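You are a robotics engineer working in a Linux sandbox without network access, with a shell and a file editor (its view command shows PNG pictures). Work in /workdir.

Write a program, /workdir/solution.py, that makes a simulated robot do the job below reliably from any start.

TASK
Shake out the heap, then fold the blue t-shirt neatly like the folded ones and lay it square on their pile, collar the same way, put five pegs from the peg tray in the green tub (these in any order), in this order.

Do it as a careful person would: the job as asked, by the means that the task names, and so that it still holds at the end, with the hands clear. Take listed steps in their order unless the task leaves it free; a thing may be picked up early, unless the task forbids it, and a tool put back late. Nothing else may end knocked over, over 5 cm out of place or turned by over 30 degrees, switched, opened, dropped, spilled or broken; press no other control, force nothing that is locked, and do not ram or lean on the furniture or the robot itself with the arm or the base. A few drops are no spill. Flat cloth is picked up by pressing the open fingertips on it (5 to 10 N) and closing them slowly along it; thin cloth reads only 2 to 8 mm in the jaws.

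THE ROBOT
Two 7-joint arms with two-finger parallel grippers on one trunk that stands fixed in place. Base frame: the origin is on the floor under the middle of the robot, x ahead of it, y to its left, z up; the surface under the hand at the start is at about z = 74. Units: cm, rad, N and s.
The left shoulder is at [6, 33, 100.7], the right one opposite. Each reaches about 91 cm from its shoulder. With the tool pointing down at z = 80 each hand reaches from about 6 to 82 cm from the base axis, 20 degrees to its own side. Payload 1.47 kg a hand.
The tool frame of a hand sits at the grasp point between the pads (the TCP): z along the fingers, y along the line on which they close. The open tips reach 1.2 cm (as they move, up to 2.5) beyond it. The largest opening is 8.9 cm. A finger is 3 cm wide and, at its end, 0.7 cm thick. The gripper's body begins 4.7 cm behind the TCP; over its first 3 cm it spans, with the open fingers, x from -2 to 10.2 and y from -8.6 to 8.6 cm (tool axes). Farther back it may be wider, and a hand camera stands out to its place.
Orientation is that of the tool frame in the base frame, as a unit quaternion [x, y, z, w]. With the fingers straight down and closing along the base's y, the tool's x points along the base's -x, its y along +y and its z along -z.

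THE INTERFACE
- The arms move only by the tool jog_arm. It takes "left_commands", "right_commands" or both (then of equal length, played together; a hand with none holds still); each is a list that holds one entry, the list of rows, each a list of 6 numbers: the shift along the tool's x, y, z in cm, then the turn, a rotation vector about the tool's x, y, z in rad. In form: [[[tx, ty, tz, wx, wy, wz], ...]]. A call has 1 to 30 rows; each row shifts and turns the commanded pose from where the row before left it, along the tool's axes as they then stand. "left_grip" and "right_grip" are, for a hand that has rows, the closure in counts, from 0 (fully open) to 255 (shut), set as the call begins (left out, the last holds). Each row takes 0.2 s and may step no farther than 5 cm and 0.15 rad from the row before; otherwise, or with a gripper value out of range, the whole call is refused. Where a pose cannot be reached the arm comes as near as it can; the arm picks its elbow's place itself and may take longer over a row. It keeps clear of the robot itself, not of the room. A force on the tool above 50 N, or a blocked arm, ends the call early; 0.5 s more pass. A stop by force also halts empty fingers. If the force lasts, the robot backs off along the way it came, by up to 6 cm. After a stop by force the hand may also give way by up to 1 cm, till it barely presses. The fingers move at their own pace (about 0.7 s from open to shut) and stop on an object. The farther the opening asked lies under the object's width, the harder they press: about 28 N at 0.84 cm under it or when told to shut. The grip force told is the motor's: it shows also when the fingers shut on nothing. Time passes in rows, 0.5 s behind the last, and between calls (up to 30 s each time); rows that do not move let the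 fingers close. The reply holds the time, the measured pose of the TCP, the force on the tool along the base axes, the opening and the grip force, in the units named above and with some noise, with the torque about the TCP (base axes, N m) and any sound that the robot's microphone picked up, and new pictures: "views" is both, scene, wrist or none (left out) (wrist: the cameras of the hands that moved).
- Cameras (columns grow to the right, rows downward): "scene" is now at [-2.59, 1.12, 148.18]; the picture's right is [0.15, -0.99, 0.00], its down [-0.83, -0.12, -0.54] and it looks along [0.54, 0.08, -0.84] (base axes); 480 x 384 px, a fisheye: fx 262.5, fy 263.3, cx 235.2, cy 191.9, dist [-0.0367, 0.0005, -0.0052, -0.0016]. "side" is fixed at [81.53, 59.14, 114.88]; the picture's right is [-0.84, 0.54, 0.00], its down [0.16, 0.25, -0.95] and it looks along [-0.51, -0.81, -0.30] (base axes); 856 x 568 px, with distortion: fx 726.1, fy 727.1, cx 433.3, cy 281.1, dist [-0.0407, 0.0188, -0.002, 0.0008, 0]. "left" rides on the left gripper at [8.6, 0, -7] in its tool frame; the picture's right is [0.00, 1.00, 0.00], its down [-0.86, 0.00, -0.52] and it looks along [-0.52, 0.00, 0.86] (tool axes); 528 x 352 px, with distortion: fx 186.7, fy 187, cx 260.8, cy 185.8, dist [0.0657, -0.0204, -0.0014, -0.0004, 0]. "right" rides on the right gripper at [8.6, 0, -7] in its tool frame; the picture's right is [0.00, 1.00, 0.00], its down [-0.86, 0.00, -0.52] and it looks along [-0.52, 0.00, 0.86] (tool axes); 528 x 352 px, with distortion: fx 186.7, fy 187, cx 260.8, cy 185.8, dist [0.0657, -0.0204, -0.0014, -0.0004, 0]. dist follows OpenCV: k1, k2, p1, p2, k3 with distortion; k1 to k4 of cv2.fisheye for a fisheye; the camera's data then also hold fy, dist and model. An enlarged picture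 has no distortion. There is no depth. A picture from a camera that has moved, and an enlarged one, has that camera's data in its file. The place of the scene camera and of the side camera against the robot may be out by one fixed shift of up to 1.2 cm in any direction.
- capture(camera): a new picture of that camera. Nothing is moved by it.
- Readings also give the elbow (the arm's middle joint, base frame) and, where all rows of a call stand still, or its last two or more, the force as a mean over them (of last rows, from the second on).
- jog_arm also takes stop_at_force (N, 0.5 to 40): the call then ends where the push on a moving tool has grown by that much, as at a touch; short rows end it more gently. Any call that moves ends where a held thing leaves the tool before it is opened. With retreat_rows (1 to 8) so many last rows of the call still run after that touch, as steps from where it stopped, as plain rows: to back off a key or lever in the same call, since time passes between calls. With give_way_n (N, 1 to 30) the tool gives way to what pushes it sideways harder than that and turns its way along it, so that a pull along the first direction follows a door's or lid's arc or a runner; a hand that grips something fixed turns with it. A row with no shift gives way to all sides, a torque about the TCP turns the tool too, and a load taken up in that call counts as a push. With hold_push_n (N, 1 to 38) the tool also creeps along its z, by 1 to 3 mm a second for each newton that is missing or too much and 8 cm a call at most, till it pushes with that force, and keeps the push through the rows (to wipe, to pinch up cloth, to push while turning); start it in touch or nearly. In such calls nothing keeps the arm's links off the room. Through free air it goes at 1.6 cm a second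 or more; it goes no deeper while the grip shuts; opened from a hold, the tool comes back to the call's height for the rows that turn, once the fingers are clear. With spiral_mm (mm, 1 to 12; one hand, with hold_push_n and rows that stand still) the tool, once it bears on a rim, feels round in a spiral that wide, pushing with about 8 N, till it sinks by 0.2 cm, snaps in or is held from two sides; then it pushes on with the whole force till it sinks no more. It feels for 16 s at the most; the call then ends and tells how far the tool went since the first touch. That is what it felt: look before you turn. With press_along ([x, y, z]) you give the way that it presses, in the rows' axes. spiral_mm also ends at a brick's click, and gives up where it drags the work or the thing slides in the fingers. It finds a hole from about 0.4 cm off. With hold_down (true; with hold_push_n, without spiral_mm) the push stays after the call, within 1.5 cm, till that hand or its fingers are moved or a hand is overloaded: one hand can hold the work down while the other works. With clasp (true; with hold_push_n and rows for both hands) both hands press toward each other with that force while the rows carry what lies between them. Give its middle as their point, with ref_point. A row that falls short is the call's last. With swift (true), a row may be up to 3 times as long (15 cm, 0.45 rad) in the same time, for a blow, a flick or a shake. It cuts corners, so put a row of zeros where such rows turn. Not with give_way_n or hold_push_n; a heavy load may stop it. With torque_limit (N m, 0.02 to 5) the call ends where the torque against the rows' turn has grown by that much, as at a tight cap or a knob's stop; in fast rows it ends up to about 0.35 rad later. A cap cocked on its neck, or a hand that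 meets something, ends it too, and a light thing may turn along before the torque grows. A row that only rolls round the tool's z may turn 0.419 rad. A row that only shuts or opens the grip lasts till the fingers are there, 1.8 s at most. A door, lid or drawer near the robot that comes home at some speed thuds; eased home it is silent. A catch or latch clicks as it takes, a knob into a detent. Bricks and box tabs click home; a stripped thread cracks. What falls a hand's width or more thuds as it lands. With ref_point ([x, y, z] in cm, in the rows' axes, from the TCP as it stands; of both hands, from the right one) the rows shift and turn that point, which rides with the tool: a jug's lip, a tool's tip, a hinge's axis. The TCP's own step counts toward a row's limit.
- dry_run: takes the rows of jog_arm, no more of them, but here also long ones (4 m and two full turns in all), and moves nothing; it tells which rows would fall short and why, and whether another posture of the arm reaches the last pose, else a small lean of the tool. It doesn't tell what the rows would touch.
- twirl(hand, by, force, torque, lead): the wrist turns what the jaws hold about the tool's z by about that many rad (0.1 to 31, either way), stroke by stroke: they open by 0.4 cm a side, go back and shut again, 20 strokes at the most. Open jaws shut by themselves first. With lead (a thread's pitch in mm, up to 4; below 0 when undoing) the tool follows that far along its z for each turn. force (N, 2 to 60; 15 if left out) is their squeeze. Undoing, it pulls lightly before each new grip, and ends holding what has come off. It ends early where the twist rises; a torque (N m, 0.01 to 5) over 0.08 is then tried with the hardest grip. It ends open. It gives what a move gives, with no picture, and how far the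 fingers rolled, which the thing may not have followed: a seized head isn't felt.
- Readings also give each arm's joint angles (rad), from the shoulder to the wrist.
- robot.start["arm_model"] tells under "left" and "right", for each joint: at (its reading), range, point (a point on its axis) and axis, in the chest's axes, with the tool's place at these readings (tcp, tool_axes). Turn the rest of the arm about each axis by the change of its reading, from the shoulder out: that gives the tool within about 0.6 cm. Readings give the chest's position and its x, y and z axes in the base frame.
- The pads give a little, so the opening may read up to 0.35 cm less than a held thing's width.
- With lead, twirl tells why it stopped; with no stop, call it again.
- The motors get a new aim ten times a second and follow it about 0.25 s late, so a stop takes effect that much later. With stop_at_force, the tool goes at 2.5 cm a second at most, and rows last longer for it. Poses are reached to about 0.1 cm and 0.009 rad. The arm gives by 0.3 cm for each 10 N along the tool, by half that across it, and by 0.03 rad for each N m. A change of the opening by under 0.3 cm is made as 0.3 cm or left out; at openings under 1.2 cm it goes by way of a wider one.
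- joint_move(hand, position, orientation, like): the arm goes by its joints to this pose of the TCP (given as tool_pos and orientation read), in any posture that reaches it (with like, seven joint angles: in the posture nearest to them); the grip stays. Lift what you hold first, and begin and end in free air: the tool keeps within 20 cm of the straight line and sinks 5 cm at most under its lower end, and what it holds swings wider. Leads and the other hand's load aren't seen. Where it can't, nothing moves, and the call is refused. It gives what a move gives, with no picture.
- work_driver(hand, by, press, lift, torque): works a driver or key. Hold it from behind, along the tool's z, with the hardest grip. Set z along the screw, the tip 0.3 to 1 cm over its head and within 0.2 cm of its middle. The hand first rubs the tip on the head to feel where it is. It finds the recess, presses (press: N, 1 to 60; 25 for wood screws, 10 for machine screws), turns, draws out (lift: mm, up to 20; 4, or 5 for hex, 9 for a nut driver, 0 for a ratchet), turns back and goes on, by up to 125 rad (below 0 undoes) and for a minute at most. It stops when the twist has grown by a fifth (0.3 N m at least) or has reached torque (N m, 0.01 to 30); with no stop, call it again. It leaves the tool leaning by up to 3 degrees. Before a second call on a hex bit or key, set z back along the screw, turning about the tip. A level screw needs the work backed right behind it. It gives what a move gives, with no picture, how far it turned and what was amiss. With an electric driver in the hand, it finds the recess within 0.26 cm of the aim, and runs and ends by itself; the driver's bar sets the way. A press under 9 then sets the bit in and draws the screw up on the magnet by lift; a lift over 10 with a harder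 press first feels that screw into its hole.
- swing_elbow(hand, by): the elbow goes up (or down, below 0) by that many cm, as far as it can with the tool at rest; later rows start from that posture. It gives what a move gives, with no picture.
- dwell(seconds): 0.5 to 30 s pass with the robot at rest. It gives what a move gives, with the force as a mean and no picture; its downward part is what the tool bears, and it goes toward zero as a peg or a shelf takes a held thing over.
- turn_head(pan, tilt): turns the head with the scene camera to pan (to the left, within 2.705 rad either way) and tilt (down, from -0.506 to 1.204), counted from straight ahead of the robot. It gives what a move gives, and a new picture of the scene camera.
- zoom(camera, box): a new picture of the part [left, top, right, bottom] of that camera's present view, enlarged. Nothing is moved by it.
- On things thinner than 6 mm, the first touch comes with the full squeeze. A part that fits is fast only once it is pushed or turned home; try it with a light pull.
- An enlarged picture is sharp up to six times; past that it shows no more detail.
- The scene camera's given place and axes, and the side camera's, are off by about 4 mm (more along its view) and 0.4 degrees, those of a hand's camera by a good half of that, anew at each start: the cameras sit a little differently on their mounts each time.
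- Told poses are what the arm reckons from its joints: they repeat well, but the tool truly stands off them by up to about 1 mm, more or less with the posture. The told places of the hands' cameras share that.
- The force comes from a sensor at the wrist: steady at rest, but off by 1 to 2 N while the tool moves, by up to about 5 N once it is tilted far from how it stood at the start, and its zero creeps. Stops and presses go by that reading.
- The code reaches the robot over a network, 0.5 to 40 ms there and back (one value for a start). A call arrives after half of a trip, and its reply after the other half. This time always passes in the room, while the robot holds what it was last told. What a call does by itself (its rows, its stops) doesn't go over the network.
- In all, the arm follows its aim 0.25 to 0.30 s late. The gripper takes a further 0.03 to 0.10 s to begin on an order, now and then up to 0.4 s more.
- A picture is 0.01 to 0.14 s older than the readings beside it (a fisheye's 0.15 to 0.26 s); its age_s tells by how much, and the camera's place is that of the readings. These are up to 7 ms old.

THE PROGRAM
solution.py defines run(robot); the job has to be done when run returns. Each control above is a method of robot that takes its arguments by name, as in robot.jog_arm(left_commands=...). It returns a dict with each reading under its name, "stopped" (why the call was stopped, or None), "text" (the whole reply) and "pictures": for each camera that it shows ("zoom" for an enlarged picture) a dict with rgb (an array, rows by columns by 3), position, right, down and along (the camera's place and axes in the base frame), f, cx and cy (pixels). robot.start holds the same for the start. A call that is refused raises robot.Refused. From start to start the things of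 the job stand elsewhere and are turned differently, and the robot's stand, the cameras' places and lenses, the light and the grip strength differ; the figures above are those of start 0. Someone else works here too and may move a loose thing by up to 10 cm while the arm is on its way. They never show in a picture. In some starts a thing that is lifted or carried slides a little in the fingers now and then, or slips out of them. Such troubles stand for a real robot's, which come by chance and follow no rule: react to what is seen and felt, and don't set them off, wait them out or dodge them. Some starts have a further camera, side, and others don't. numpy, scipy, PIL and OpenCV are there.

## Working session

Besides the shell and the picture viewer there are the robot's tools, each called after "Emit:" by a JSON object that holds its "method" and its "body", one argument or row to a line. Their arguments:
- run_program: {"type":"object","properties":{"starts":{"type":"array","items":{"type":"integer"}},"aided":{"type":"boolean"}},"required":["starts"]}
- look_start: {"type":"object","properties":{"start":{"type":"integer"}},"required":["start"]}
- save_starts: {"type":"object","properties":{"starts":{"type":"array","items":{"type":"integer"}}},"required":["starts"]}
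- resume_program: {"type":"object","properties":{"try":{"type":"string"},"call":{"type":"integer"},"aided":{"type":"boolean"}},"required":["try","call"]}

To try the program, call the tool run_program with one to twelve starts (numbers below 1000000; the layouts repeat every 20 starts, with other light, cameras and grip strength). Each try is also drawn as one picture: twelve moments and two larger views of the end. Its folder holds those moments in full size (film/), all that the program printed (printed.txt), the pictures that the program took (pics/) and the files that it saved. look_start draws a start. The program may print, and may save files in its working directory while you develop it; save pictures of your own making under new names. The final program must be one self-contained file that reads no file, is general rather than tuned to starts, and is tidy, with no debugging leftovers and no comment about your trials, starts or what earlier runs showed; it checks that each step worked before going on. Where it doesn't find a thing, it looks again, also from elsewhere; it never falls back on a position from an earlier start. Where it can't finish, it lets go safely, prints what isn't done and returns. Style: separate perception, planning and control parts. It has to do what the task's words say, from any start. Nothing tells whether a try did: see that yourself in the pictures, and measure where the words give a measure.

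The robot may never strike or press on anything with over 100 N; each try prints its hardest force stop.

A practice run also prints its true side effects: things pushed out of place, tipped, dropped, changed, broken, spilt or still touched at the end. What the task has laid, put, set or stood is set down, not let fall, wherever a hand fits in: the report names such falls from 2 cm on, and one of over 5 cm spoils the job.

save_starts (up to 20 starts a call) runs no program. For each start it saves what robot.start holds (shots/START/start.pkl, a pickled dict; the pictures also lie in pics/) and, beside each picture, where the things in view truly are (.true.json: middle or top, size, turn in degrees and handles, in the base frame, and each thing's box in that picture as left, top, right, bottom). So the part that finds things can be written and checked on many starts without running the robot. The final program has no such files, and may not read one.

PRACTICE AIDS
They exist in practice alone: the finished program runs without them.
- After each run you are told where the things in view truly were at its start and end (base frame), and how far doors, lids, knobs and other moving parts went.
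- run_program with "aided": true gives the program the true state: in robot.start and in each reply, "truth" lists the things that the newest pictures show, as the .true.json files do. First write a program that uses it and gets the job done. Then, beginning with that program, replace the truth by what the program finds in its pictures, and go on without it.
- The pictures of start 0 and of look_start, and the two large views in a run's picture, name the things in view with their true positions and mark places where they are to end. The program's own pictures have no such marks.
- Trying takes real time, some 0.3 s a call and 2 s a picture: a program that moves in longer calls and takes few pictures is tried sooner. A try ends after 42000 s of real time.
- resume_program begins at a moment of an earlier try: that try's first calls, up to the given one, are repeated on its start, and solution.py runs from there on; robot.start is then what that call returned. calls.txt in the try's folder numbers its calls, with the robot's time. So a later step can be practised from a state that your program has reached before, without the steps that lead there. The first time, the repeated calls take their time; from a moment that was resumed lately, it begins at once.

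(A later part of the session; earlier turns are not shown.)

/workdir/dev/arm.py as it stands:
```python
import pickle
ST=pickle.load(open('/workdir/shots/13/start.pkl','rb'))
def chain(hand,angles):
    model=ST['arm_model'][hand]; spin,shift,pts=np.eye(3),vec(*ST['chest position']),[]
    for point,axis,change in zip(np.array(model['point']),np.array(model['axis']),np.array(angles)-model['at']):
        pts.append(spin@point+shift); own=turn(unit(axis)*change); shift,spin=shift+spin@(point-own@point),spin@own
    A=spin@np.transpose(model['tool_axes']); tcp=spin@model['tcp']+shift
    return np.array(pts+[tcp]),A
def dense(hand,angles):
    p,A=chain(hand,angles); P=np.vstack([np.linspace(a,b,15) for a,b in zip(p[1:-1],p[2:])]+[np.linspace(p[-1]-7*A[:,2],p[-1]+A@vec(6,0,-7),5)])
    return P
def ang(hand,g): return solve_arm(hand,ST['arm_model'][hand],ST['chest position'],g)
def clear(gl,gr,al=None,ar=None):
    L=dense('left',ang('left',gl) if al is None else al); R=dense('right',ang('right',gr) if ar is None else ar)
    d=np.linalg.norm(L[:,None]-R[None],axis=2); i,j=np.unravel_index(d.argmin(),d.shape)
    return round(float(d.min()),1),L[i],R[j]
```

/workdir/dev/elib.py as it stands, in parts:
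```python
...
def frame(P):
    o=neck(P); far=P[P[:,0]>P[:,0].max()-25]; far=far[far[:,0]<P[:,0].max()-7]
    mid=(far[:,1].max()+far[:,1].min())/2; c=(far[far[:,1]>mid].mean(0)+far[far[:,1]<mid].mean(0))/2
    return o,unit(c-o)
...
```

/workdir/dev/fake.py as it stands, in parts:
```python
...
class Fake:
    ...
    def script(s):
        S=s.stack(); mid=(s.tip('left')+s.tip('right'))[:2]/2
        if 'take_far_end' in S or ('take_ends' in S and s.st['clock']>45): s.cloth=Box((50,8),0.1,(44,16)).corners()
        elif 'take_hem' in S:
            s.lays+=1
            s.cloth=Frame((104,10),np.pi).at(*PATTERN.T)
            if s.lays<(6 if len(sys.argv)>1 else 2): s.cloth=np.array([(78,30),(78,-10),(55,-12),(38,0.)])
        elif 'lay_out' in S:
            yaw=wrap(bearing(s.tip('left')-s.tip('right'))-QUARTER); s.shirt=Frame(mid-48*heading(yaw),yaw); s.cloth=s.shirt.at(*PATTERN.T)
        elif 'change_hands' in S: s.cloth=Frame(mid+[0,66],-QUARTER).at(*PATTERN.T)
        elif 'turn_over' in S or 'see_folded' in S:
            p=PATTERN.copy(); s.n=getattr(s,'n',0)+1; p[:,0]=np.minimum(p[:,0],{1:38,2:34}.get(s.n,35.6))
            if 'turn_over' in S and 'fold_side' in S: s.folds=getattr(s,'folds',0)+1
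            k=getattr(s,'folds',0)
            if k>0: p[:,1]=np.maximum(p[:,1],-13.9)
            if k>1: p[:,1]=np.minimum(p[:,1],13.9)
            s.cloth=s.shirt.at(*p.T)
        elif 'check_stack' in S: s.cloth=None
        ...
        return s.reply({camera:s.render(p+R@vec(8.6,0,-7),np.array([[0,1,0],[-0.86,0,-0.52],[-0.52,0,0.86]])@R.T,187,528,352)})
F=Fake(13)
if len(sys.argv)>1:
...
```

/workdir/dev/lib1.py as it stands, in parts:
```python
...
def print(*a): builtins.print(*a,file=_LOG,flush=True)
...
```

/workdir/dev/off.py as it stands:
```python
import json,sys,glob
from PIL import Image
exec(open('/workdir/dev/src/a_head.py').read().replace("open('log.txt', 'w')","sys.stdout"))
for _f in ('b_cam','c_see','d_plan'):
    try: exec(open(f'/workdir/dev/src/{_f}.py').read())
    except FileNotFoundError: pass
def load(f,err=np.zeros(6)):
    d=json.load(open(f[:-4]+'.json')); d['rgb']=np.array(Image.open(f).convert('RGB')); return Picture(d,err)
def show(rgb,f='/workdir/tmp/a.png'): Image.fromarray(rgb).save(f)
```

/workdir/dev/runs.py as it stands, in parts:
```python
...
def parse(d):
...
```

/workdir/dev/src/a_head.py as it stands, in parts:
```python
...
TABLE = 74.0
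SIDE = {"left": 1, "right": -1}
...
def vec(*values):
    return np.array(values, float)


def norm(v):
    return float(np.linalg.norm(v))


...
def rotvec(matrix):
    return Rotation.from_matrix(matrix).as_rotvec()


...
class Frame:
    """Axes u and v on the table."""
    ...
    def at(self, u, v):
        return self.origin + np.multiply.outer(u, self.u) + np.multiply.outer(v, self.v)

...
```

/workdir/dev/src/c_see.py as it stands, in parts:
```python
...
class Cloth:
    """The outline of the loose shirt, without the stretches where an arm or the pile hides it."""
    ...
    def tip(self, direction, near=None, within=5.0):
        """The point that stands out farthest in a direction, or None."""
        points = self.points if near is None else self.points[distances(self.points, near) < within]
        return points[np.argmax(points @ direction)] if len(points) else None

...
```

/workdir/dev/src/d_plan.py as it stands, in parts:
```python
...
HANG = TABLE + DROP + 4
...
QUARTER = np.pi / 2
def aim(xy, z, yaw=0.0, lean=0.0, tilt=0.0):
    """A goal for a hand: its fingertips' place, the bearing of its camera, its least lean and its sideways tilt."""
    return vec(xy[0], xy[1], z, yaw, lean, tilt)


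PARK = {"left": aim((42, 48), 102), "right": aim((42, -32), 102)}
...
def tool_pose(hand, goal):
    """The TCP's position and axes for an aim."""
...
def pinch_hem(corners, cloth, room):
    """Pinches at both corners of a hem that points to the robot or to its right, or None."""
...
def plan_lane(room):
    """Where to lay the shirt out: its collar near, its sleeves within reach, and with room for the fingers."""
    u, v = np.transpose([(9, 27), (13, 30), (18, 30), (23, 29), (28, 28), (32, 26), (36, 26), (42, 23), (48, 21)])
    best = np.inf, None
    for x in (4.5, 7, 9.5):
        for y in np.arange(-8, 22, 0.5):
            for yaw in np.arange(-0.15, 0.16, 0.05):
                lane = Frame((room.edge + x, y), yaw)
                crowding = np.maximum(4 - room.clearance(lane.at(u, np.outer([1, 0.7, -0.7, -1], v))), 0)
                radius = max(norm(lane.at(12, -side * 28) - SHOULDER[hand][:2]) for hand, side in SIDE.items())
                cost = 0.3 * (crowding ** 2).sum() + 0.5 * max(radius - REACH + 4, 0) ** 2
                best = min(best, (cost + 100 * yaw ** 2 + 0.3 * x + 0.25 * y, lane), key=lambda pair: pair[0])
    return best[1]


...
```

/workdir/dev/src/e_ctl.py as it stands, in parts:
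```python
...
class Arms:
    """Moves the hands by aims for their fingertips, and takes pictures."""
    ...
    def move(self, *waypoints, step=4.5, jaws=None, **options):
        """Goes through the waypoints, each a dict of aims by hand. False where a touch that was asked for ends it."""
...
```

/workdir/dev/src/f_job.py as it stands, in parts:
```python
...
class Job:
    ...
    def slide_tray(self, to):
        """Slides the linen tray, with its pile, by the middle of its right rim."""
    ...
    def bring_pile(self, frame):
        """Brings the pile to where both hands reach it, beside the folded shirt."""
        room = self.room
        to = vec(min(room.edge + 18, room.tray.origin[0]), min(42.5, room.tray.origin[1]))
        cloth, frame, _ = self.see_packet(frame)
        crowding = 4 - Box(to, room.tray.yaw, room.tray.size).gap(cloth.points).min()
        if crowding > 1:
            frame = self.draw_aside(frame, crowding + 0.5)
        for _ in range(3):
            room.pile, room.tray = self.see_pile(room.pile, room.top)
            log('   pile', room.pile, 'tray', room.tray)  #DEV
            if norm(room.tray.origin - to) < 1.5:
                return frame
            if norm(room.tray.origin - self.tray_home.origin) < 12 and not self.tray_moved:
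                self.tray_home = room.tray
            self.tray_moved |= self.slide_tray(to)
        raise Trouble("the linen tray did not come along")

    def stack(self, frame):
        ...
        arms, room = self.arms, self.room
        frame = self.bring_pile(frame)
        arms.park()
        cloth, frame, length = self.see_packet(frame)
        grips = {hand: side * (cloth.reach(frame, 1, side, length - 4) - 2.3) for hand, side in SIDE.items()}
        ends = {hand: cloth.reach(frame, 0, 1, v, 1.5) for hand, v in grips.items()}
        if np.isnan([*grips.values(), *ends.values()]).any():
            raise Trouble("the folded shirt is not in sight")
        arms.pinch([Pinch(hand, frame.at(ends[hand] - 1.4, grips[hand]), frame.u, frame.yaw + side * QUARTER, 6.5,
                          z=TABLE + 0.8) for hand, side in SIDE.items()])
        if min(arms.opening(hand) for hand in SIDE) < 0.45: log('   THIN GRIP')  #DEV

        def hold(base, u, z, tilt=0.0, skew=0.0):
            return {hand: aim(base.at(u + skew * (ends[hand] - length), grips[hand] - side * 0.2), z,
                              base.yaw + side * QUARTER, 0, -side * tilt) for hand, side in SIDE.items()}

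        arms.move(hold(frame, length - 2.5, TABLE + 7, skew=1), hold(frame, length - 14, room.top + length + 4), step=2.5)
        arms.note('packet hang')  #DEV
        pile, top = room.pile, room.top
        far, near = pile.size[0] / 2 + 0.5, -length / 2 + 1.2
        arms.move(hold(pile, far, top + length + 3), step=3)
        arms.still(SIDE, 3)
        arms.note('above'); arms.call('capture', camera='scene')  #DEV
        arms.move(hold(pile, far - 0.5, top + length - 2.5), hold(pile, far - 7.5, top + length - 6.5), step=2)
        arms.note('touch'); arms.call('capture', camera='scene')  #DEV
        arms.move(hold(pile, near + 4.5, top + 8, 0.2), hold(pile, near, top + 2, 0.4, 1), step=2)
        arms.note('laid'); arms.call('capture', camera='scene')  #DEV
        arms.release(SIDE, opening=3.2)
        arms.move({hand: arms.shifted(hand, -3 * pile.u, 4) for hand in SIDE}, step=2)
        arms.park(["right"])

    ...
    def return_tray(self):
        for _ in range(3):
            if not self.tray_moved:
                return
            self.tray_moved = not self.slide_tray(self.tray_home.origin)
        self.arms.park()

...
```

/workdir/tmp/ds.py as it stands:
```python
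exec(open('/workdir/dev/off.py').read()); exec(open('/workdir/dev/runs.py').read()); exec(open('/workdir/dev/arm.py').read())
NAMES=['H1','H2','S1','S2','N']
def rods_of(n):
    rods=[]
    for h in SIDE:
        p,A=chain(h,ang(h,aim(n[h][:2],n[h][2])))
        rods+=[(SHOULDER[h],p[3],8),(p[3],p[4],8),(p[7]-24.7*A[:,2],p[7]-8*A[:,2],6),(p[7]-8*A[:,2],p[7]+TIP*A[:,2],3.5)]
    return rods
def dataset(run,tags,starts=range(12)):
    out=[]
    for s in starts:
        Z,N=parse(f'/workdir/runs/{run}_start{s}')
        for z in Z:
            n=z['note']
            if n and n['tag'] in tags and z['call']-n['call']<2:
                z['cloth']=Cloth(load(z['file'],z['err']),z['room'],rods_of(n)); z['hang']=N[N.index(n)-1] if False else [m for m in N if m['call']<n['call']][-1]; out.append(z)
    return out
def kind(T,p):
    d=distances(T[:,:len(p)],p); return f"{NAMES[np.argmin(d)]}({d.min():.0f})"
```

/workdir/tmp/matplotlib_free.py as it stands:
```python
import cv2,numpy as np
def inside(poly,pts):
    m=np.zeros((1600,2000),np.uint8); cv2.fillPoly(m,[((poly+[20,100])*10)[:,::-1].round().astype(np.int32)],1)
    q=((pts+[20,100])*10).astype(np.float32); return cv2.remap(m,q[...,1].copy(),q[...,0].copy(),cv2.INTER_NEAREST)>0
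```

```bash
cd /workdir && python3 dev/fake.py swap 2>&1 | cut -c1-170 | grep -v "^   span" | sed -n 3,75p
```

```text
   pinch [['left', array([36.1, 10.8]), -118.44, 0.0, 0.07]]
[27 29.8s 5] shut L [36.1 10.8 75.4] 0.5 [ 0.9 -6.5  4.1] R [ 42. -32. 102.] 8.88 [-0.9  6.5 -4.1] j1j3 [0.3 0.3] [0. 0.]
[29 38.6s 5] hang L [ 43.    9.2 152. ] 0.5 [ -0.3 -12.1 -14.7] R [ 42. -32. 102.] 8.88 [ 0.3 12.1 14.7] j1j3 [0.3 0.3] [0. 0.]
[35 52.6s 5] trailed L [ 42.  48. 102.] 2.44 [ -0.  -31.2  -0. ] R [ 42. -32. 102.] 8.88 [ 0.  31.2  0. ] j1j3 [-0.2 -0.2] [0. 0.]
   pinch [['right', array([30.1, -0.3]), 135.36, 0.0, -0.07]]
[40 59.8s 6] shut L [ 42.  48. 102.] 2.44 [ -2.6 -10.6  -5.8] R [30.1 -0.3 75.4] 0.5 [ 2.6 10.6  5.8] j1j3 [-0.2 -0.2] [0.4 0.5]
[43 69.5s 6] hang L [ 42.  48. 102.] 2.44 [  0.3 -15.   16.1] R [ 42.9   1.2 152. ] 0.5 [ -0.3  15.  -16.1] j1j3 [-0.2 -0.2] [0.4 0.5]
[45 77.7s 6] trailed L [ 42.  48. 102.] 2.44 [ 11.6 -17.5  -2.5] R [78.9 -7.8 94. ] 0.5 [-11.6  17.5   2.5] j1j3 [-0.2 -0.2] [0.4 0.5]
   pinch [['left', array([28.9, 12.5]), -124.11, 0.0, 0.07]]
[50 84.9s 7] shut L [28.9 12.5 75.4] 0.5 [11.3 -4.6  4.2] R [78.9 -7.8 94. ] 0.5 [-11.3   4.6  -4.2] j1j3 [0.4 0.3] [0.4 0.5]
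[60 101.9s 7] two-hand hang L [ 43.   35.4 143.5] 0.5 [-0.  -0.2 -0. ] R [ 43.  -24.9 143.5] 0.5 [0.  0.2 0. ] j1j3 [0.4 0.3] [0.4 0.5]
[62 109.3s 7] laid L [78.  26.2 79. ] 0.5 [ 0. -0.  0.] R [ 78.  -15.7  79. ] 0.5 [-0.  0. -0.] j1j3 [0.4 0.3] [0.4 0.5]
   next lowest
   pinch [['right', array([40.2, -0.1]), 87.06, 0.0, -0.07]]
[69 118.1s 7] shut L [78.  26.2 79. ] 0.5 [-3.4 -2.4 -0.3] R [40.2 -0.1 75.4] 0.5 [3.4 2.4 0.3] j1j3 [0.4 0.3] [0.3 0.5]
[79 135.5s 7] two-hand hang L [ 43.   35.4 143.5] 0.5 [-0.  -0.2 -0. ] R [ 43.  -24.9 143.5] 0.5 [0.  0.2 0. ] j1j3 [0.4 0.3] [0.3 0.5]
[81 142.9s 7] laid L [78.  26.2 79. ] 0.5 [ 0. -0.  0.] R [ 78.  -15.7  79. ] 0.5 [-0.  0. -0.] j1j3 [0.4 0.3] [0.3 0.5]
   next lowest
   pinch [['right', array([40.2, -0.1]), 87.06, 0.0, -0.07]]
[88 151.7s 8] shut L [78.  26.2 79. ] 0.5 [-3.4 -2.4 -0.3] R [40.2 -0.1 75.4] 0.5 [3.4 2.4 0.3] j1j3 [0.4 0.3] [0.3 0.5]
[98 169.1s 8] two-hand hang L [ 43.   35.4 143.5] 0.5 [-0.  -0.2 -0. ] R [ 43.  -24.9 143.5] 0.5 [0.  0.2 0. ] j1j3 [0.4 0.3] [0.3 0.5]
[100 176.5s 8] laid L [78.  26.2 79. ] 0.5 [ 0. -0.  0.] R [ 78.  -15.7  79. ] 0.5 [-0.  0. -0.] j1j3 [0.4 0.3] [0.3 0.5]
   next lowest
   pinch [['left', array([40.9, -0.1]), 35.18, 0.0, -0.07]]
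[107 185.3s 9] shut L [40.9 -0.1 75.4] 0.5 [ 0. -0.  0.] R [ 78.  -15.7  79. ] 0.5 [-0.  0. -0.] j1j3 [0.3 0.4] [0.3 0.5]
[118 202.4s 9] two-hand hang L [ 43.   36.3 143.5] 0.5 [-0.  -1.7 -0. ] R [ 43.  -25.8 143.5] 0.5 [0.  1.7 0. ] j1j3 [0.3 0.4] [0.3 0.5]
[120 209.8s 9] laid L [78.  26.2 79. ] 0.5 [ 0. -0.  0.] R [ 78.  -15.7  79. ] 0.5 [-0.  0. -0.] j1j3 [0.3 0.4] [0.3 0.5]
   next lowest
   pinch [['right', array([40.2, -0.1]), 87.06, 0.0, -0.07]]
[129 222.0s 10] shut L [ 42.  48. 102.] 2.44 [-0.4 -9.8 -5.4] R [40.2 -0.1 75.4] 0.5 [0.4 9.8 5.4] j1j3 [-0.2 -0.2] [0.3 0.5]
[131 230.4s 10] hang L [ 42.  48. 102.] 2.44 [  0.3 -15.   16. ] R [ 43.    1.2 152. ] 0.5 [ -0.3  15.  -16. ] j1j3 [-0.2 -0.2] [0.3 0.5]
[133 238.6s 10] trailed L [ 42.  48. 102.] 2.44 [ 11.6 -17.5  -2.5] R [78.9 -7.8 94. ] 0.5 [-11.6  17.5   2.5] j1j3 [-0.2 -0.2] [0.3 0.5]
   pinch [['left', array([28.9, 12.5]), -124.11, 0.0, 0.07]]
[138 245.8s 10] shut L [28.9 12.5 75.4] 0.5 [11.3 -4.6  4.2] R [78.9 -7.8 94. ] 0.5 [-11.3   4.6  -4.2] j1j3 [0.4 0.3] [0.3 0.5]
[148 262.8s 10] two-hand hang L [ 43.   35.4 143.5] 0.5 [-0.  -0.2 -0. ] R [ 43.  -24.9 143.5] 0.5 [0.  0.2 0. ] j1j3 [0.4 0.3] [0.3 0.5]
[150 270.2s 10] laid L [78.  26.2 79. ] 0.5 [ 0. -0.  0.] R [ 78.  -15.7  79. ] 0.5 [-0.  0. -0.] j1j3 [0.4 0.3] [0.3 0.5]
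   next lowest
   pinch [['right', array([40.2, -0.1]), 87.06, 0.0, -0.07]]
[157 279.0s 11] shut L [78.  26.2 79. ] 0.5 [-3.4 -2.4 -0.3] R [40.2 -0.1 75.4] 0.5 [3.4 2.4 0.3] j1j3 [0.4 0.3] [0.3 0.5]
[167 296.4s 11] two-hand hang L [ 43.   35.4 143.5] 0.5 [-0.  -0.2 -0. ] R [ 43.  -24.9 143.5] 0.5 [0.  0.2 0. ] j1j3 [0.4 0.3] [0.3 0.5]
[169 303.8s 11] laid L [78.  26.2 79. ] 0.5 [ 0. -0.  0.] R [ 78.  -15.7  79. ] 0.5 [-0.  0. -0.] j1j3 [0.4 0.3] [0.3 0.5]
   next HEM
   pinch [['left', array([37. , 32.1]), -134.9, 0.0, 0.07], ['right', array([ 37.1, -12. ]), 135.1, 0.0, -0.07]]
[177 315.1s 12] shut L [37.  32.1 75.4] 0.5 [ 0.  -2.5 -0. ] R [ 37.1 -12.   75.4] 0.5 [-0.   2.5  0. ] j1j3 [ 0. -0.] [0.3 0.3]
[185 329.1s 12] hem hang L [ 42.8  27.5 143.5] 0.5 [ 0.  -0.5 -0. ] R [ 45.1 -19.  143.5] 0.5 [-0.   0.5  0. ] j1j3 [ 0. -0.] [0.3 0.3]
[188 337.1s 12] hem lay L [76.3 29.2 88. ] 0.5 [ 0.2 -4.5  0. ] R [ 78.6 -17.3  88. ] 0.5 [-0.2  4.5 -0. ] j1j3 [ 0. -0.] [0.3 0.3]
   collar match 0.98 [29.4  3.5]
   body <[29.4  3.5] 2.9 > width 46.7 shoulders [32.59, 32.69]
   FACING 0.0400 truth front None
[193 351.4s 13] sideways L [76.1 -7.  76.4] 0.5 [-4.5  0.  -0. ] R [29.5 -7.  76.4] 0.5 [ 4.5 -0.   0. ] j1j3 [ 0. -0.] [0.3 0.3]
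TROUBLE the hem's corners can't be reached
[199 359.1s 13] trouble L [ 42.  48. 102.] 2.44 [ -0.  -31.2  -0. ] R [ 42. -32. 102.] 2.44 [ 0.  31.2  0. ] j1j3 [-0.2 -0.2] [0. 0.]
   pinch [['left', array([28.8, 12.3]), -121.79, 0.0, 0.07]]
[206 367.0s 14] shut L [28.8 12.3 75.4] 0.5 [ 2.4 -8.2  4.9] R [ 42. -32. 102.] 3.03 [-2.4  8.2 -4.9] j1j3 [0.4 0.3] [0. 0.]
[209 376.9s 14] hang L [ 43.    9.3 152. ] 0.5 [ -0.3 -12.1 -14.7] R [ 42. -32. 102.] 3.03 [ 0.3 12.1 14.7] j1j3 [0.4 0.3] [0. 0.]
[215 390.9s 14] trailed L [ 42.  48. 102.] 2.44 [ -0.  -31.2  -0. ] R [ 42. -32. 102.] 3.03 [ 0.  31.2  0. ] j1j3 [-0.2 -0.2] [0. 0.]
   pinch [['right', array([30.1, -0.3]), 135.36, 0.0, -0.07]]
[220 398.1s 15] shut L [ 42.  48. 102.] 2.44 [ -2.6 -10.6  -5.8] R [30.1 -0.3 75.4] 0.5 [ 2.6 10.6  5.8] j1j3 [-0.2 -0.2] [0.4 0.5]
[223 407.8s 15] hang L [ 42.  48. 102.] 2.44 [  0.3 -15.   16.1] R [ 42.9   1.2 152. ] 0.5 [ -0.3  15.  -16.1] j1j3 [-0.2 -0.2] [0.4 0.5]
[225 416.0s 15] trailed L [ 42.  48. 102.] 2.44 [ 11.6 -17.5  -2.5] R [78.9 -7.8 94. ] 0.5 [-11.6  17.5   2.5] j1j3 [-0.2 -0.2] [0.4 0.5]
   pinch [['left', array([28.9, 12.5]), -124.11, 0.0, 0.07]]
[230 423.2s 16] shut L [28.9 12.5 75.4] 0.5 [11.3 -4.6  4.2] R [78.9 -7.8 94. ] 0.5 [-11.3   4.6  -4.2] j1j3 [0.4 0.3] [0.4 0.5]
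[240 440.2s 16] two-hand hang L [ 43.   35.4 143.5] 0.5 [-0.  -0.2 -0. ] R [ 43.  -24.9 143.5] 0.5 [0.  0.2 0. ] j1j3 [0.4 0.3] [0.4 0.5]
[242 447.6s 16] laid L [78.  26.2 79. ] 0.5 [ 0. -0.  0.] R [ 78.  -15.7  79. ] 0.5 [-0.  0. -0.] j1j3 [0.4 0.3] [0.4 0.5]
   next HEM
   pinch [['left', array([37. , 32.1]), -134.9, 0.0, 0.07], ['right', array([ 37.1, -12. ]), 135.1, 0.0, -0.07]]
[250 458.9s 16] shut L [37.  32.1 75.4] 0.5 [ 0.  -2.5 -0. ] R [ 37.1 -12.   75.4] 0.5 [-0.   2.5  0. ] j1j3 [ 0. -0.] [0.3 0.3]
[258 472.9s 16] hem hang L [ 42.8  27.5 143.5] 0.5 [ 0.  -0.5 -0. ] R [ 45.1 -19.  143.5] 0.5 [-0.   0.5  0. ] j1j3 [ 0. -0.] [0.3 0.3]
[261 480.9s 16] hem lay L [76.3 29.2 88. ] 0.5 [ 0.2 -4.5  0. ] R [ 78.6 -17.3  88. ] 0.5 [-0.2  4.5 -0. ] j1j3 [ 0. -0.] [0.3 0.3]
   collar match 0.98 [29.4  3.5]
   body <[29.4  3.5] 2.9 > width 46.7 shoulders [32.59, 32.69]
   FACING 0.0000 truth front None
   beyond [1.9 1.9 1.9 1.9 1.9 1.9 2.  1.9 1.9 1.8 1.9 1.9 1.9 2.  2.  1.9 2.  1.9 2. ]
```

```bash
cd /workdir && cat > tmp/v11.py <<'EOF'
exec(open('/workdir/tmp/ds.py').read())
for s in range(12):
    Z,N=parse(f'/workdir/runs/028_start{s}')
    for z in Z:
        n=z['note']
        if n and n['tag']=='sideways':
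            c=Cloth(load(z['file'],z['err']),z['room'],rods_of({h:PARK[h][:3] for h in SIDE}))
            end=Frame((n['left']+n['right'])[:2]/2,-QUARTER); half=norm(n['left']-n['right'])/2
            corners={hand: c.tip(end.u - side * end.v, end.at(1.5, -side * (half + 0.5)), 6) for hand, side in SIDE.items()}
            P=pinch_hem(corners,c,z['room']); print(s,corners,[(p.hand,p.point,np.degrees(p.aim[3]).round()) for p in P],n['truth'][:2])
def feas(hand,g):
    a=ang(hand,g); p,A=chain(hand,a); pos,ax=tool_pose(hand,g); R=np.array(ST['arm_model'][hand]['range'])
    return f"err {norm(p[-1]-pos):.1f} {norm(rotvec(A@ax.T)):.2f} margin {np.minimum(a-R[:,0],R[:,1]-a).min():.2f} j{np.argmin(np.minimum(a-R[:,0],R[:,1]-a))+1} wrist {p[5]} elbow {p[3]}"
print(ST['arm_model']['left']['range'])
for edge in(21.8,27.2):
  for yaw in(-0.12,0.12):
    pile=Frame((edge+18,42.5),yaw)
    for h,sd in SIDE.items():
        for u,z,t in((17.7,117,0),(-12.1,86.3,0.2),(-16.6,80.3,0.4),(-19.6,84.3,0.4)):
            print(edge,yaw,h,u,feas(h,aim(pile.at(u,sd*11.4),z,yaw+sd*QUARTER,0,-sd*t)))
for o in((26.3,2.5),(31.7,12.5),(31.7,-3.5)):
    for h,sd in SIDE.items():
        print(o,h,feas(h,aim(Frame(o,0).at(9,sd*22),76.2,-sd*2.09)),'|',feas(h,aim(Frame(o,0).at(-3,sd*22),HANG,-sd*QUARTER)))
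EOF
python3 tmp/v11.py
```

```text
0 {'left': array([35.4, -9.1]), 'right': array([79.2, -9.9])} [('left', array([36.4, -8.2]), np.float64(-46.0)), ('right', array([78.3, -8.9]), np.float64(182.0))] [[34.2 -6.9 75.9]
 [77.  -6.2 75.8]]
10 {'left': array([29.8, -9.8]), 'right': array([ 72.9, -10. ])} [('left', array([30.8, -8.9]), np.float64(-45.0)), ('right', array([72., -9.]), np.float64(183.0))] [[28.3 -7.6 77.3]
 [72.  -8.  77.1]]
11 {'left': array([33.3, -8.1]), 'right': array([80.3, -9.6])} [('left', array([34.2, -7.2]), np.float64(-47.0)), ('right', array([79.4, -8.6]), np.float64(182.0))] [[34.1 -8.2 76.6]
 [75.1 -7.9 75.9]]
[[-3.05433, 3.05433], [-2.02458, 2.05949], [-3.05433, 3.05433], [-0.05236, 3.15905], [-3.05433, 3.05433], [-1.65806, 3.10669], [-3.05433, 3.05433]]
21.8 -0.12 left 17.7 err 0.0 0.00 margin 1.34 j4 wrist [ 45.7  46.9 141.6] elbow [ 15.   35.6 129. ]
21.8 -0.12 left -12.1 err 0.0 0.00 margin 0.37 j4 wrist [ 18.4  50.7 112. ] elbow [ -5.4  30.5 128.1]
21.8 -0.12 left -16.6 err 0.0 0.00 margin 0.16 j4 wrist [ 11.3  50.1 104.5] elbow [ -7.2  30.8 127.3]
21.8 -0.12 left -19.6 err 0.0 0.00 margin 0.20 j4 wrist [  8.1  50.6 108.4] elbow [-10.5  25.3 124.3]
21.8 -0.12 right 17.7 err 0.0 0.00 margin 0.30 j7 wrist [ 41.7   9.2 131.1] elbow [ 22.1 -18.1 120.8]
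21.8 -0.12 right -12.1 err 0.0 0.01 margin 0.00 j7 wrist [ 19.6  25.8 112.8] elbow [ 11.   -8.1 116.2]
21.8 -0.12 right -16.6 err 0.0 0.01 margin 0.00 j7 wrist [ 10.   27.  105.1] elbow [  1.4  -6.2 112.8]
21.8 -0.12 right -19.6 err 0.0 0.02 margin 0.00 j7 wrist [  7.1  27.3 109.1] elbow [  0.2  -6.8 113.6]
21.8 0.12 left 17.7 err 0.0 0.00 margin 0.96 j4 wrist [ 47.8  51.8 143.7] elbow [ 20.5  38.4 126.2]
21.8 0.12 left -12.1 err 0.0 0.00 margin 0.22 j4 wrist [ 15.3  47.  111.7] elbow [-10.1  26.6 124.9]
21.8 0.12 left -16.6 err 3.7 0.06 margin 0.00 j4 wrist [  7.2  45.6 105.1] elbow [-11.6  20.8 121.4]
21.8 0.12 left -19.6 err 1.3 0.02 margin 0.00 j4 wrist [  4.6  44.1 108.2] elbow [-13.1  14.2 113.6]
21.8 0.12 right 17.7 err 0.0 0.00 margin 0.49 j7 wrist [ 43.3  11.3 125.7] elbow [ 23.2 -16.6 118.6]
21.8 0.12 right -12.1 err 0.0 0.00 margin 0.00 j7 wrist [ 24.   21.5 112.8] elbow [ 19.  -12.8 118.3]
21.8 0.12 right -16.6 err 0.0 0.01 margin 0.00 j7 wrist [ 14.5  20.3 105.1] elbow [  6.7 -10.4 120.1]
21.8 0.12 right -19.6 err 0.0 0.02 margin 0.00 j7 wrist [ 11.6  20.  109.1] elbow [  5.2 -12.1 121.9]
27.2 -0.12 left 17.7 err 0.0 0.00 margin 1.23 j4 wrist [ 40.5  44.3 130.5] elbow [  6.9  34.  130.4]
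27.2 -0.12 left -12.1 err 0.0 0.00 margin 0.48 j4 wrist [ 23.6  50.9 111.9] elbow [ -1.   33.1 129.6]
27.2 -0.12 left -16.6 err 0.0 0.00 margin 0.24 j4 wrist [ 16.5  50.2 104.4] elbow [ -3.6  34.9 128.8]
27.2 -0.12 left -19.6 err 0.0 0.00 margin 0.24 j4 wrist [ 13.   50.9 108.2] elbow [ -8.2  29.9 126.6]
27.2 -0.12 right 17.7 err 0.0 0.00 margin 0.34 j7 wrist [ 45.    8.6 127.5] elbow [ 23.5 -17.9 119.5]
27.2 -0.12 right -12.1 err 0.0 0.01 margin 0.00 j7 wrist [ 24.5  24.6 112.3] elbow [ 14.4  -8.8 115.9]
27.2 -0.12 right -16.6 err 0.0 0.01 margin 0.00 j7 wrist [ 15.4  27.  105.1] elbow [  5.6  -5.8 112.9]
27.2 -0.12 right -19.6 err 0.0 0.02 margin 0.00 j7 wrist [ 12.5  27.3 109.1] elbow [  4.2  -6.4 114. ]
27.2 0.12 left 17.7 err 0.0 0.00 margin 1.51 j4 wrist [ 42.1  48.  136. ] elbow [ 10.1  34.8 130.1]
27.2 0.12 left -12.1 err 0.0 0.00 margin 0.33 j4 wrist [ 20.3  47.4 111.6] elbow [ -5.7  30.4 128. ]
27.2 0.12 left -16.6 err 0.0 0.00 margin 0.01 j4 wrist [ 12.5  44.7 103.2] elbow [ -8.4  28.6 126.3]
27.2 0.12 left -19.6 err 0.0 0.00 margin 0.00 j4 wrist [  9.5  44.4 107.2] elbow [-13.4  20.9 119.7]
27.2 0.12 right 17.7 err 0.0 0.00 margin 0.45 j7 wrist [ 47.4  10.8 119.8] elbow [ 24.8 -15.9 116.2]
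27.2 0.12 right -12.1 err 0.0 0.00 margin 0.10 j7 wrist [ 28.7  21.5 112.7] elbow [ 20.4 -12.4 116.6]
27.2 0.12 right -16.6 err 0.0 0.01 margin 0.00 j7 wrist [ 19.9  20.3 105.1] elbow [ 11.2 -10.5 119.5]
27.2 0.12 right -19.6 err 0.0 0.01 margin 0.00 j7 wrist [ 17.   20.  109.1] elbow [  9.6 -12.  121.5]
(26.3, 2.5) left err 0.0 0.00 margin 0.33 j4 wrist [ 27.9  26.4 103.4] elbow [  6.3  32.2 130.5] | err 0.0 0.00 margin 0.91 j6 wrist [  5.   32.3 163.5] elbow [ -2.3  34.1 129.3]
(26.3, 2.5) right err 0.0 0.00 margin 0.39 j4 wrist [ 28.3 -22.4 103.4] elbow [  7.7 -31.4 130.4] | err 0.0 0.00 margin 0.93 j6 wrist [  6.9 -30.6 163.6] elbow [ -1.2 -34.1 129.6]
(31.7, 12.5) left err 0.0 0.00 margin 0.47 j4 wrist [ 33.1  34.2 103.4] elbow [ 10.4  33.2 130.1] | err 0.0 0.00 margin 0.95 j4 wrist [  8.8  33.3 163.5] elbow [ -0.7  32.9 129.7]
(31.7, 12.5) right err 0.0 0.00 margin 0.73 j4 wrist [ 34.7 -14.2 103.4] elbow [ 15.2 -28.7 128.7] | err 0.0 0.00 margin 0.94 j4 wrist [ 13.5 -23.8 162.5] elbow [  2.7 -32.4 130.3]
(31.7, -3.5) left err 0.0 0.00 margin 0.57 j4 wrist [ 33.7  21.6 103.4] elbow [ 12.4  30.7 129.7] | err 0.0 0.00 margin 0.94 j4 wrist [ 11.3  28.5 163.3] elbow [  1.1  33.2 130.1]
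(31.7, -3.5) right err 0.0 0.00 margin 0.50 j4 wrist [ 33.3 -27.1 103.4] elbow [ 10.9 -31.9 130. ] | err 0.0 0.00 margin 0.94 j4 wrist [  9.6 -31.2 163.5] elbow [ -0.  -33.3 129.8]
```

```bash
cd /workdir && ls -t dev/*.py | head -20; for f in $(ls -t dev/e*.py | head -8); do echo "== $f $(wc -l <$f)"; done; cat runs/022_start13/log.txt | cut -c1-250 | tail -32; cat runs/027_start13/log.txt | cut -c1-250 | tail -22
```

```text
dev/fake.py
dev/arm.py
dev/runs.py
dev/off.py
dev/e19.py
dev/e18.py
dev/elib2.py
dev/e17.py
dev/e16.py
dev/e15.py
dev/e13.py
dev/e12.py
dev/e11.py
dev/elib.py
dev/top.py
dev/e10.py
dev/e8.py
dev/e9.py
dev/e7.py
dev/e6.py
== dev/e19.py 80
== dev/e18.py 31
== dev/elib2.py 99
== dev/e17.py 22
== dev/e16.py 6
== dev/e15.py 17
== dev/e13.py 13
== dev/e12.py 49
[6 276.8s 918] rim L [51.1 37.7 74.6] 0.48 [0.4 2.7 1. ] R [ 42. -32. 102.] 2.69 [-0.2  0.1  0.1] j1j3 [-0.  0.] [0. 0.]
      hem [[34.5, -4.3, 77.8], [33.0, 11.4, 75.4]] slv [[38.0, 9.3, 76.3], [31.6, -0.9, 76.7]] neck [25.6, 2.6, 69.7] open 0.3 top 79.4
[7 279.4s 923] slid L [44.8 25.5 74.6] 0.51 [3.3 5.9 1.1] R [ 42. -32. 102.] 2.69 [-0.1  0.1  0.1] j1j3 [0.2 0.1] [0. 0.]
      hem [[34.5, -4.3, 77.8], [33.0, 11.4, 75.4]] slv [[38.0, 9.3, 76.3], [31.6, -0.9, 76.7]] neck [25.6, 2.6, 69.7] open 0.3 top 79.4
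[{'name': 'folded t-shirt', 'centre': [44.1, 42.1, 77.4], 'size': [28.6, 37.2, 2.0], 'yaw': -89.0, 'tilt': 0, 'foot_top_z': [76.5, 78.4]}, {'name': 'folded t-shirt', 'centre': [45.3, 42.4, 75.4], 'size': [28.6, 37.2, 2.0], 'yaw': -89.0, 'tilt': 0, 'f
{'left': 15.051955764524621, 'right': -11.726690127478046} {'left': np.float64(35.861736396710135), 'right': np.float64(35.88038236692666)}
[15 293.7s 954] pressed L [55.  18.7 74.3] 6.08 [-0.7  0.9  5.8] R [57.4 -7.9 74.4] 6.11 [-0.6  0.4  4.9] j1j3 [0.1 0.2] [0.3 0.2]
      hem [[34.5, -4.3, 77.8], [33.0, 11.5, 75.4]] slv [[38.0, 9.4, 76.3], [31.6, -0.9, 76.7]] neck [25.6, 2.6, 69.7] open 0.3 top 79.4
[16 296.5s 998] shut L [55.1 18.6 74.7] 0.77 [ 0.7 -0.2  7.3] R [57.5 -7.7 74.8] 0.8 [0.1 1.2 7. ] j1j3 [0.1 0.2] [0.3 0.2]
      hem [[36.7, -4.7, 77.7], [34.9, 12.1, 75.4]] slv [[40.1, 9.6, 76.3], [33.7, -1.3, 76.8]] neck [24.8, 2.3, 71.8] open 0.3 top 79.2
[17 300.9s 1055] hang L [ 42.1  17.6 117.5] 0.72 [ 0.3 -0.1 -1.2] R [ 44.5  -9.  117.5] 0.77 [-0.2  0.7 -0.8] j1j3 [0.1 0.2] [0.3 0.3]
      hem [[41.1, -7.4, 93.9], [39.1, 17.1, 93.5]] slv [[38.7, 10.7, 97.8], [40.3, -3.2, 90.6]] neck [44.3, 3.3, 81.4] open 0.08 top 120.6
[20 306.5s 1121] above L [ 63.3  57.4 117.3] 0.72 [ 0.1 -2.3 -0.5] R [ 63.9  30.9 117.2] 0.77 [-1.2  2.  -0.5] j1j3 [-0.2 -0.2] [0.7 0.2]
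      hem [[65.3, 33.0, 93.7], [62.6, 59.8, 92.9]] slv [[61.6, 56.6, 90.7], [63.2, 36.8, 91.1]] neck [67.8, 42.0, 82.0] open 0.08 top 120.6
[22 309.9s 1159] touch L [ 55.5  57.4 107.9] 0.72 [ 0.  -1.9 -0.5] R [ 56.   30.5 108. ] 0.72 [-0.7  1.6 -0.4] j1j3 [-0.3 -0.2] [0.7 0.3]
      hem [[54.9, 32.3, 83.9], [53.5, 58.4, 83.4]] slv [[52.7, 54.1, 81.3], [53.2, 36.5, 81.4]] neck [64.9, 42.4, 74.3] open 0.13 top 111.6
[24 315.6s 1229] laid L [27.2 56.7 80.2] 0.72 [ 0.1 -1.7  2.1] R [27.9 30.1 80.2] 0.72 [-1.2  2.   1.4] j1j3 [-0.2 -1.2] [ 1.2 -0. ]
      hem [[49.0, 30.4, 79.7], [45.9, 63.2, 74.9]] slv [[51.1, 54.5, 78.5], [51.3, 37.2, 78.5]] neck [62.9, 41.9, 78.2] open 0.35 top 84.0
[31 329.4s 1272] released L [ 30.   -0.1 100. ] 3.52 [0.5 0.3 0.1] R [ 42.  -32.  101.9] 3.52 [-0.4  0.2  0.2] j1j3 [0.3 0.6] [0. 0.]
      hem [[49.1, 30.4, 79.6], [45.9, 63.2, 74.9]] slv [[51.1, 54.5, 78.5], [51.3, 37.2, 78.5]] neck [62.9, 41.9, 78.1] open 0.37 top 82.3
{'name': 'blue t-shirt', 'centre': [41.2, 43.2, 79.4], 'corners': [[24.7, 29.1, 81.0], [60.9, 29.4, 79.6], [62.0, 55.5, 78.5], [25.9, 58.7, 79.0]], 'top_z': 82.3, 'own_corners': [[49.1, 30.4, 79.6], [45.9, 63.2, 74.9], [51.1, 54.5, 78.5], [51.3, 37.2
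      hem [[31.6, -1.2, 75.6], [30.4, 12.4, 76.0]] slv [[37.9, 8.0, 78.9], [31.9, -3.3, 77.5]] neck [24.3, 1.0, 70.0] open 0.24 top 80.4
profile [(7.0, 14.0), (9.0, 14.1), (11.0, 14.2), (13.0, 14.2), (15.0, 14.3), (17.0, 14.3), (19.0, 14.2), (21.0, 13.8), (23.0, 13.6), (25.0, 13.6), (27.0, 13.8), (29.0, 14.0), (20.0, 14.0)]
err {'right': np.float64(0.10919760453996323), 'left': np.float64(-0.12767845063101863)}
[51 269.7s 1052] side left L [ 42.  48. 102.] 2.37 [ 0.2  0.1 -0.4] R [ 42. -32. 102.] 2.32 [ 0.  -0.1 -0.3] j1j3 [-0.1 -0.2] [0. 0.]
      hem [[31.7, -1.4, 75.7], [30.4, 12.4, 76.1]] slv [[38.6, 8.1, 78.1], [31.7, -3.6, 77.6]] neck [24.3, 1.0, 70.1] open 0.24 top 80.4
[21.1  0.9] [1.  0.1] 31.41 [(2, 13.6, 12.7), (4, 13.9, 13.6), (6, 14.1, 13.6), (8, 14.2, 13.5), (12, 14.3, 13.6), (16, 14.4, 13.8), (20, 14.3, 13.8), (25, 13.8, 13.6), (30, 14.3, 12.8), (34, 0.0, 0.0)]
[56 276.9s 1062] rim L [51.1 37.7 74.6] 0.48 [-0.1  2.2  0.5] R [ 42. -32. 102.] 2.32 [-0.4  0.4 -0.1] j1j3 [-0. -0.] [0. 0.]
      hem [[31.7, -1.4, 75.7], [30.4, 12.4, 76.1]] slv [[38.6, 8.1, 78.1], [31.7, -3.6, 77.6]] neck [24.3, 1.0, 70.1] open 0.24 top 80.4
[57 279.2s 1067] slid L [44.7 26.3 74.6] 0.48 [2.7 4.5 1.1] R [ 42. -32. 102.] 2.32 [-0.4  0.3 -0.1] j1j3 [0.2 0.1] [0. 0.]
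      hem [[31.7, -1.4, 75.7], [30.4, 12.4, 76.1]] slv [[38.6, 8.1, 78.1], [31.7, -3.6, 77.6]] neck [24.3, 1.0, 70.1] open 0.24 top 80.4
{'left': 12.019282471665253, 'right': -10.095468641167049} {'left': np.float64(30.888007021617543), 'right': np.float64(30.229786278807186)}
tilt {'left': (np.float64(0.07), [0.99, 0.08, -0.07]), 'right': (np.float64(-0.07), [-0.99, -0.08, 0.07])}
[66 295.7s 1124] pressed L [49.4 15.4 74.2] 6.53 [0.  0.  2.2] R [50.6 -6.7 74.2] 6.53 [-0.1  0.2  2.8] j1j3 [ 0.7 -0.5] [0.3 0.3]
      hem [[31.7, -1.4, 75.7], [30.5, 12.4, 76.1]] slv [[38.8, 8.1, 77.9], [31.8, -3.6, 77.6]] neck [24.2, 1.0, 70.1] open 0.24 top 80.4
[67 298.7s 1226] shut L [49.5 15.3 74.7] 0.8 [ 1.  -0.5  7.3] R [50.7 -6.6 74.8] 0.83 [-1.   0.9  7.4] j1j3 [ 0.7 -0.5] [0.3 0.3]
      hem [[34.0, -1.3, 75.7], [32.8, 12.5, 76.1]] slv [[41.0, 8.4, 77.9], [34.3, -3.5, 77.6]] neck [24.8, 1.0, 72.3] open 0.23 top 80.4
[68 302.7s 1320] hang L [ 36.6  14.2 112.2] 0.72 [ 0.  -0.5 -0.9] R [ 38.4  -7.9 112.8] 0.83 [-0.1  1.  -0.8] j1j3 [ 1.  -0.5] [0.3 0.3]
      hem [[35.5, 0.2, 83.3], [30.5, 12.8, 80.7]] slv [[30.4, 9.8, 96.2], [34.1, -3.0, 95.4]] neck [37.2, 0.4, 85.2] open 0.08 top 116.6
   SHORT [('left', array([ 63.2,  55.7, 112.5,   1.6,   0. ,   0. ]), array([ 40.6,  20.8, 112.3]), [0.693, 0.201, -0.452, 1.288, -3.053, -1.655, -1.237]), ('right', array([ 63.9,  33.6, 112.5,  -1.5,   0. ,   0. ]), array([ 43. ,  -0.5, 112.7]), [0.
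   SHORT [('left', array([ 63.2,  55.7, 112.5,   1.6,   0. ,   0. ]), array([ 42. ,  23.4, 112.6]), [0.628, 0.206, -0.476, 1.271, -3.044, -1.651, -1.325]), ('right', array([ 63.9,  33.6, 112.5,  -1.5,   0. ,   0. ]), array([ 46. ,   4.3, 113.3]), [0.
   SHORT [('left', array([ 63.2,  55.7, 112.5,   1.6,   0. ,   0. ]), array([ 42.8,  25. , 112.8]), [0.489, 0.213, -0.361, 1.243, -3.065, -1.655, -1.353]), ('right', array([ 63.9,  33.6, 112.5,  -1.5,   0. ,   0. ]), array([ 47.3,   6.6, 114. ]), [0.
   SHORT [('left', array([ 63.2,  55.7, 112.5,   1.6,   0. ,   0. ]), array([ 43.6,  26.6, 113. ]), [0.449, 0.218, -0.377, 1.227, -3.053, -1.649, -1.407]), ('right', array([ 63.9,  33.6, 112.5,  -1.5,   0. ,   0. ]), array([ 48.6,   8.6, 114.3]), [0.
```

```bash
cd /workdir && python3 - <<'EOF'
def between(s,a,b,new):
    i=s.index(a); j=s.index(b,i) if b else len(s); return s[:i]+new+s[j:]
def sub(s,a,b):
    assert s.count(a)==1,(a,s.count(a)); return s.replace(a,b)
p='/workdir/dev/src/d_plan.py'; s=open(p).read()
s=sub(s,'''    for x in (4.5, 7, 9.5):''','''    for x in np.arange(room.edge + 4.5, max(room.edge + 5, 33), 2.5):''')
s=sub(s,'lane = Frame((room.edge + x, y), yaw)','lane = Frame((x, y), yaw)')
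open(p,'w').write(s)
p='/workdir/dev/src/f_job.py'; s=open(p).read()
s=sub(s,'to = vec(min(room.edge + 18, room.tray.origin[0]), min(42.5, room.tray.origin[1]))','to = vec(max(room.edge + 18, 44.5), min(42.5, room.tray.origin[1]))')
s=sub(s,'frame.u, frame.yaw + side * QUARTER, 6.5,\n                          z=TABLE + 0.8) for hand, side in SIDE.items()])','frame.u, frame.yaw + QUARTER, 6.5,\n                          z=TABLE + 0.3) for hand in SIDE])')
s=between(s,'        def hold(base','        arms.move(hold(frame','''        def hold(base, u, z, skew=0.0):
            return {hand: aim(base.at(u + skew * (ends[hand] - length), grips[hand] - side * 0.2), z, base.yaw + QUARTER)
                    for hand, side in SIDE.items()}

''')
s=sub(s,'hold(pile, near + 4.5, top + 8, 0.2), hold(pile, near, top + 2, 0.4, 1)','hold(pile, near + 4.5, top + 8), hold(pile, near, top + 2, 1)')
s=sub(s,'''            if not self.tray_moved:
                return
            self.tray_moved = not self.slide_tray(self.tray_home.origin)
''','''            if self.tray_moved:
                self.tray_moved = not self.slide_tray(self.tray_home.origin)
''')
open(p,'w').write(s)
p='/workdir/dev/fake.py'; s=open(p).read()
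s=sub(s,"Frame(mid+[0,66],-QUARTER)","Frame((52.8,59),-QUARTER)")
s=sub(s,"F=Fake(13)","""exec(open('/workdir/dev/arm.py').read())
_move=Arms.move
def _checked(self,*W,**k):
    for w in W:
        for h,g in w.items():
            a=ang(h,g); p,A=chain(h,a); pos,ax=tool_pose(h,g); R=np.array(ST['arm_model'][h]['range']); m=np.minimum(a-R[:,0],R[:,1]-a)
            if norm(p[-1]-pos)>0.3 or m.min()<0.15: print('   FAKE tight',h,g,round(norm(p[-1]-pos),1),'j',np.argmin(m)+1,round(m.min(),2))
        if len(w)==2 and clear(w['left'],w['right'])[0]<14: print('   FAKE close',w,clear(w['left'],w['right']))
    return _move(self,*W,**k)
if os.environ.get('CHECK'): Arms.move=_checked
F=Fake(13)""")
open(p,'w').write(s)
EOF
dev/build.sh && CHECK=1 python3 dev/fake.py swap 2>&1 | cut -c1-200 | grep -v "^   span" | grep -A1 "FAKE [tc]\|TROUBLE\|Error\|sideways\|STACK\|rows"; sed -n 1,200p dev/e16.py; grep -n "def stack" -A32 dev/elib2.py dev/e1[6-9].py | cut -c1-240 | head -70
```

```text
built
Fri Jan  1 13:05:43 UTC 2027
   FAKE tight left [76.1 21.  99.  -3.1  0.   0. ] 0.0 j 7 0.12
   FAKE close {'left': array([76.1, 21. , 99. , -3.1,  0. ,  0. ]), 'right': array([29.5, 21. , 99. ,  0. ,  0. ,  0. ])} (10.9, array([ 33.5,  28.8, 122.9]), array([ 29.5,  21. , 116.5]))
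[193 351.4s 22] sideways L [76.1 -7.  76.4] 0.5 [-4.5  0.  -0. ] R [29.5 -7.  76.4] 0.5 [ 4.5 -0.   0. ] j1j3 [ 0. -0.] [0.3 0.3]
   pinch [['left', array([30.6, -7.8]), -44.75, 0.0, 0.07], ['right', array([75. , -7.6]), 183.47, 0.11, -0.04]]
--
   STACK far,left,near,right [-0.  -0.6 -1.6 -0.5] <[45.2 42.6] 3.0 [32.5 26. ]>
[301 518.0s 38] rim L [44.4 24.1 74.5] 0.5 [ -0.7 -15.5   7.6] R [ 42. -32. 102.] 3.22 [ 0.7 15.5 -7.6] j1j3 [0.1 0.3] [0. 0.]
--
rows 584.7
def run(robot):
    A=Arms(robot); A.aims=dict(PARK); setup(A)
    S=Spread(edges(A,75.2),unit(vec(1,0.09)),True)
    to=vec(44,42); slide_tray(A,A.tray,to)
    A.capture('scene'); A.pile=true_box(A,'folded t-shirt',(37.2,28.6)); log([t for t in A.reply['truth'] if 'fold' in t['name'] or 'linen' in t['name']])
    carry(A,S,A.pile)
```

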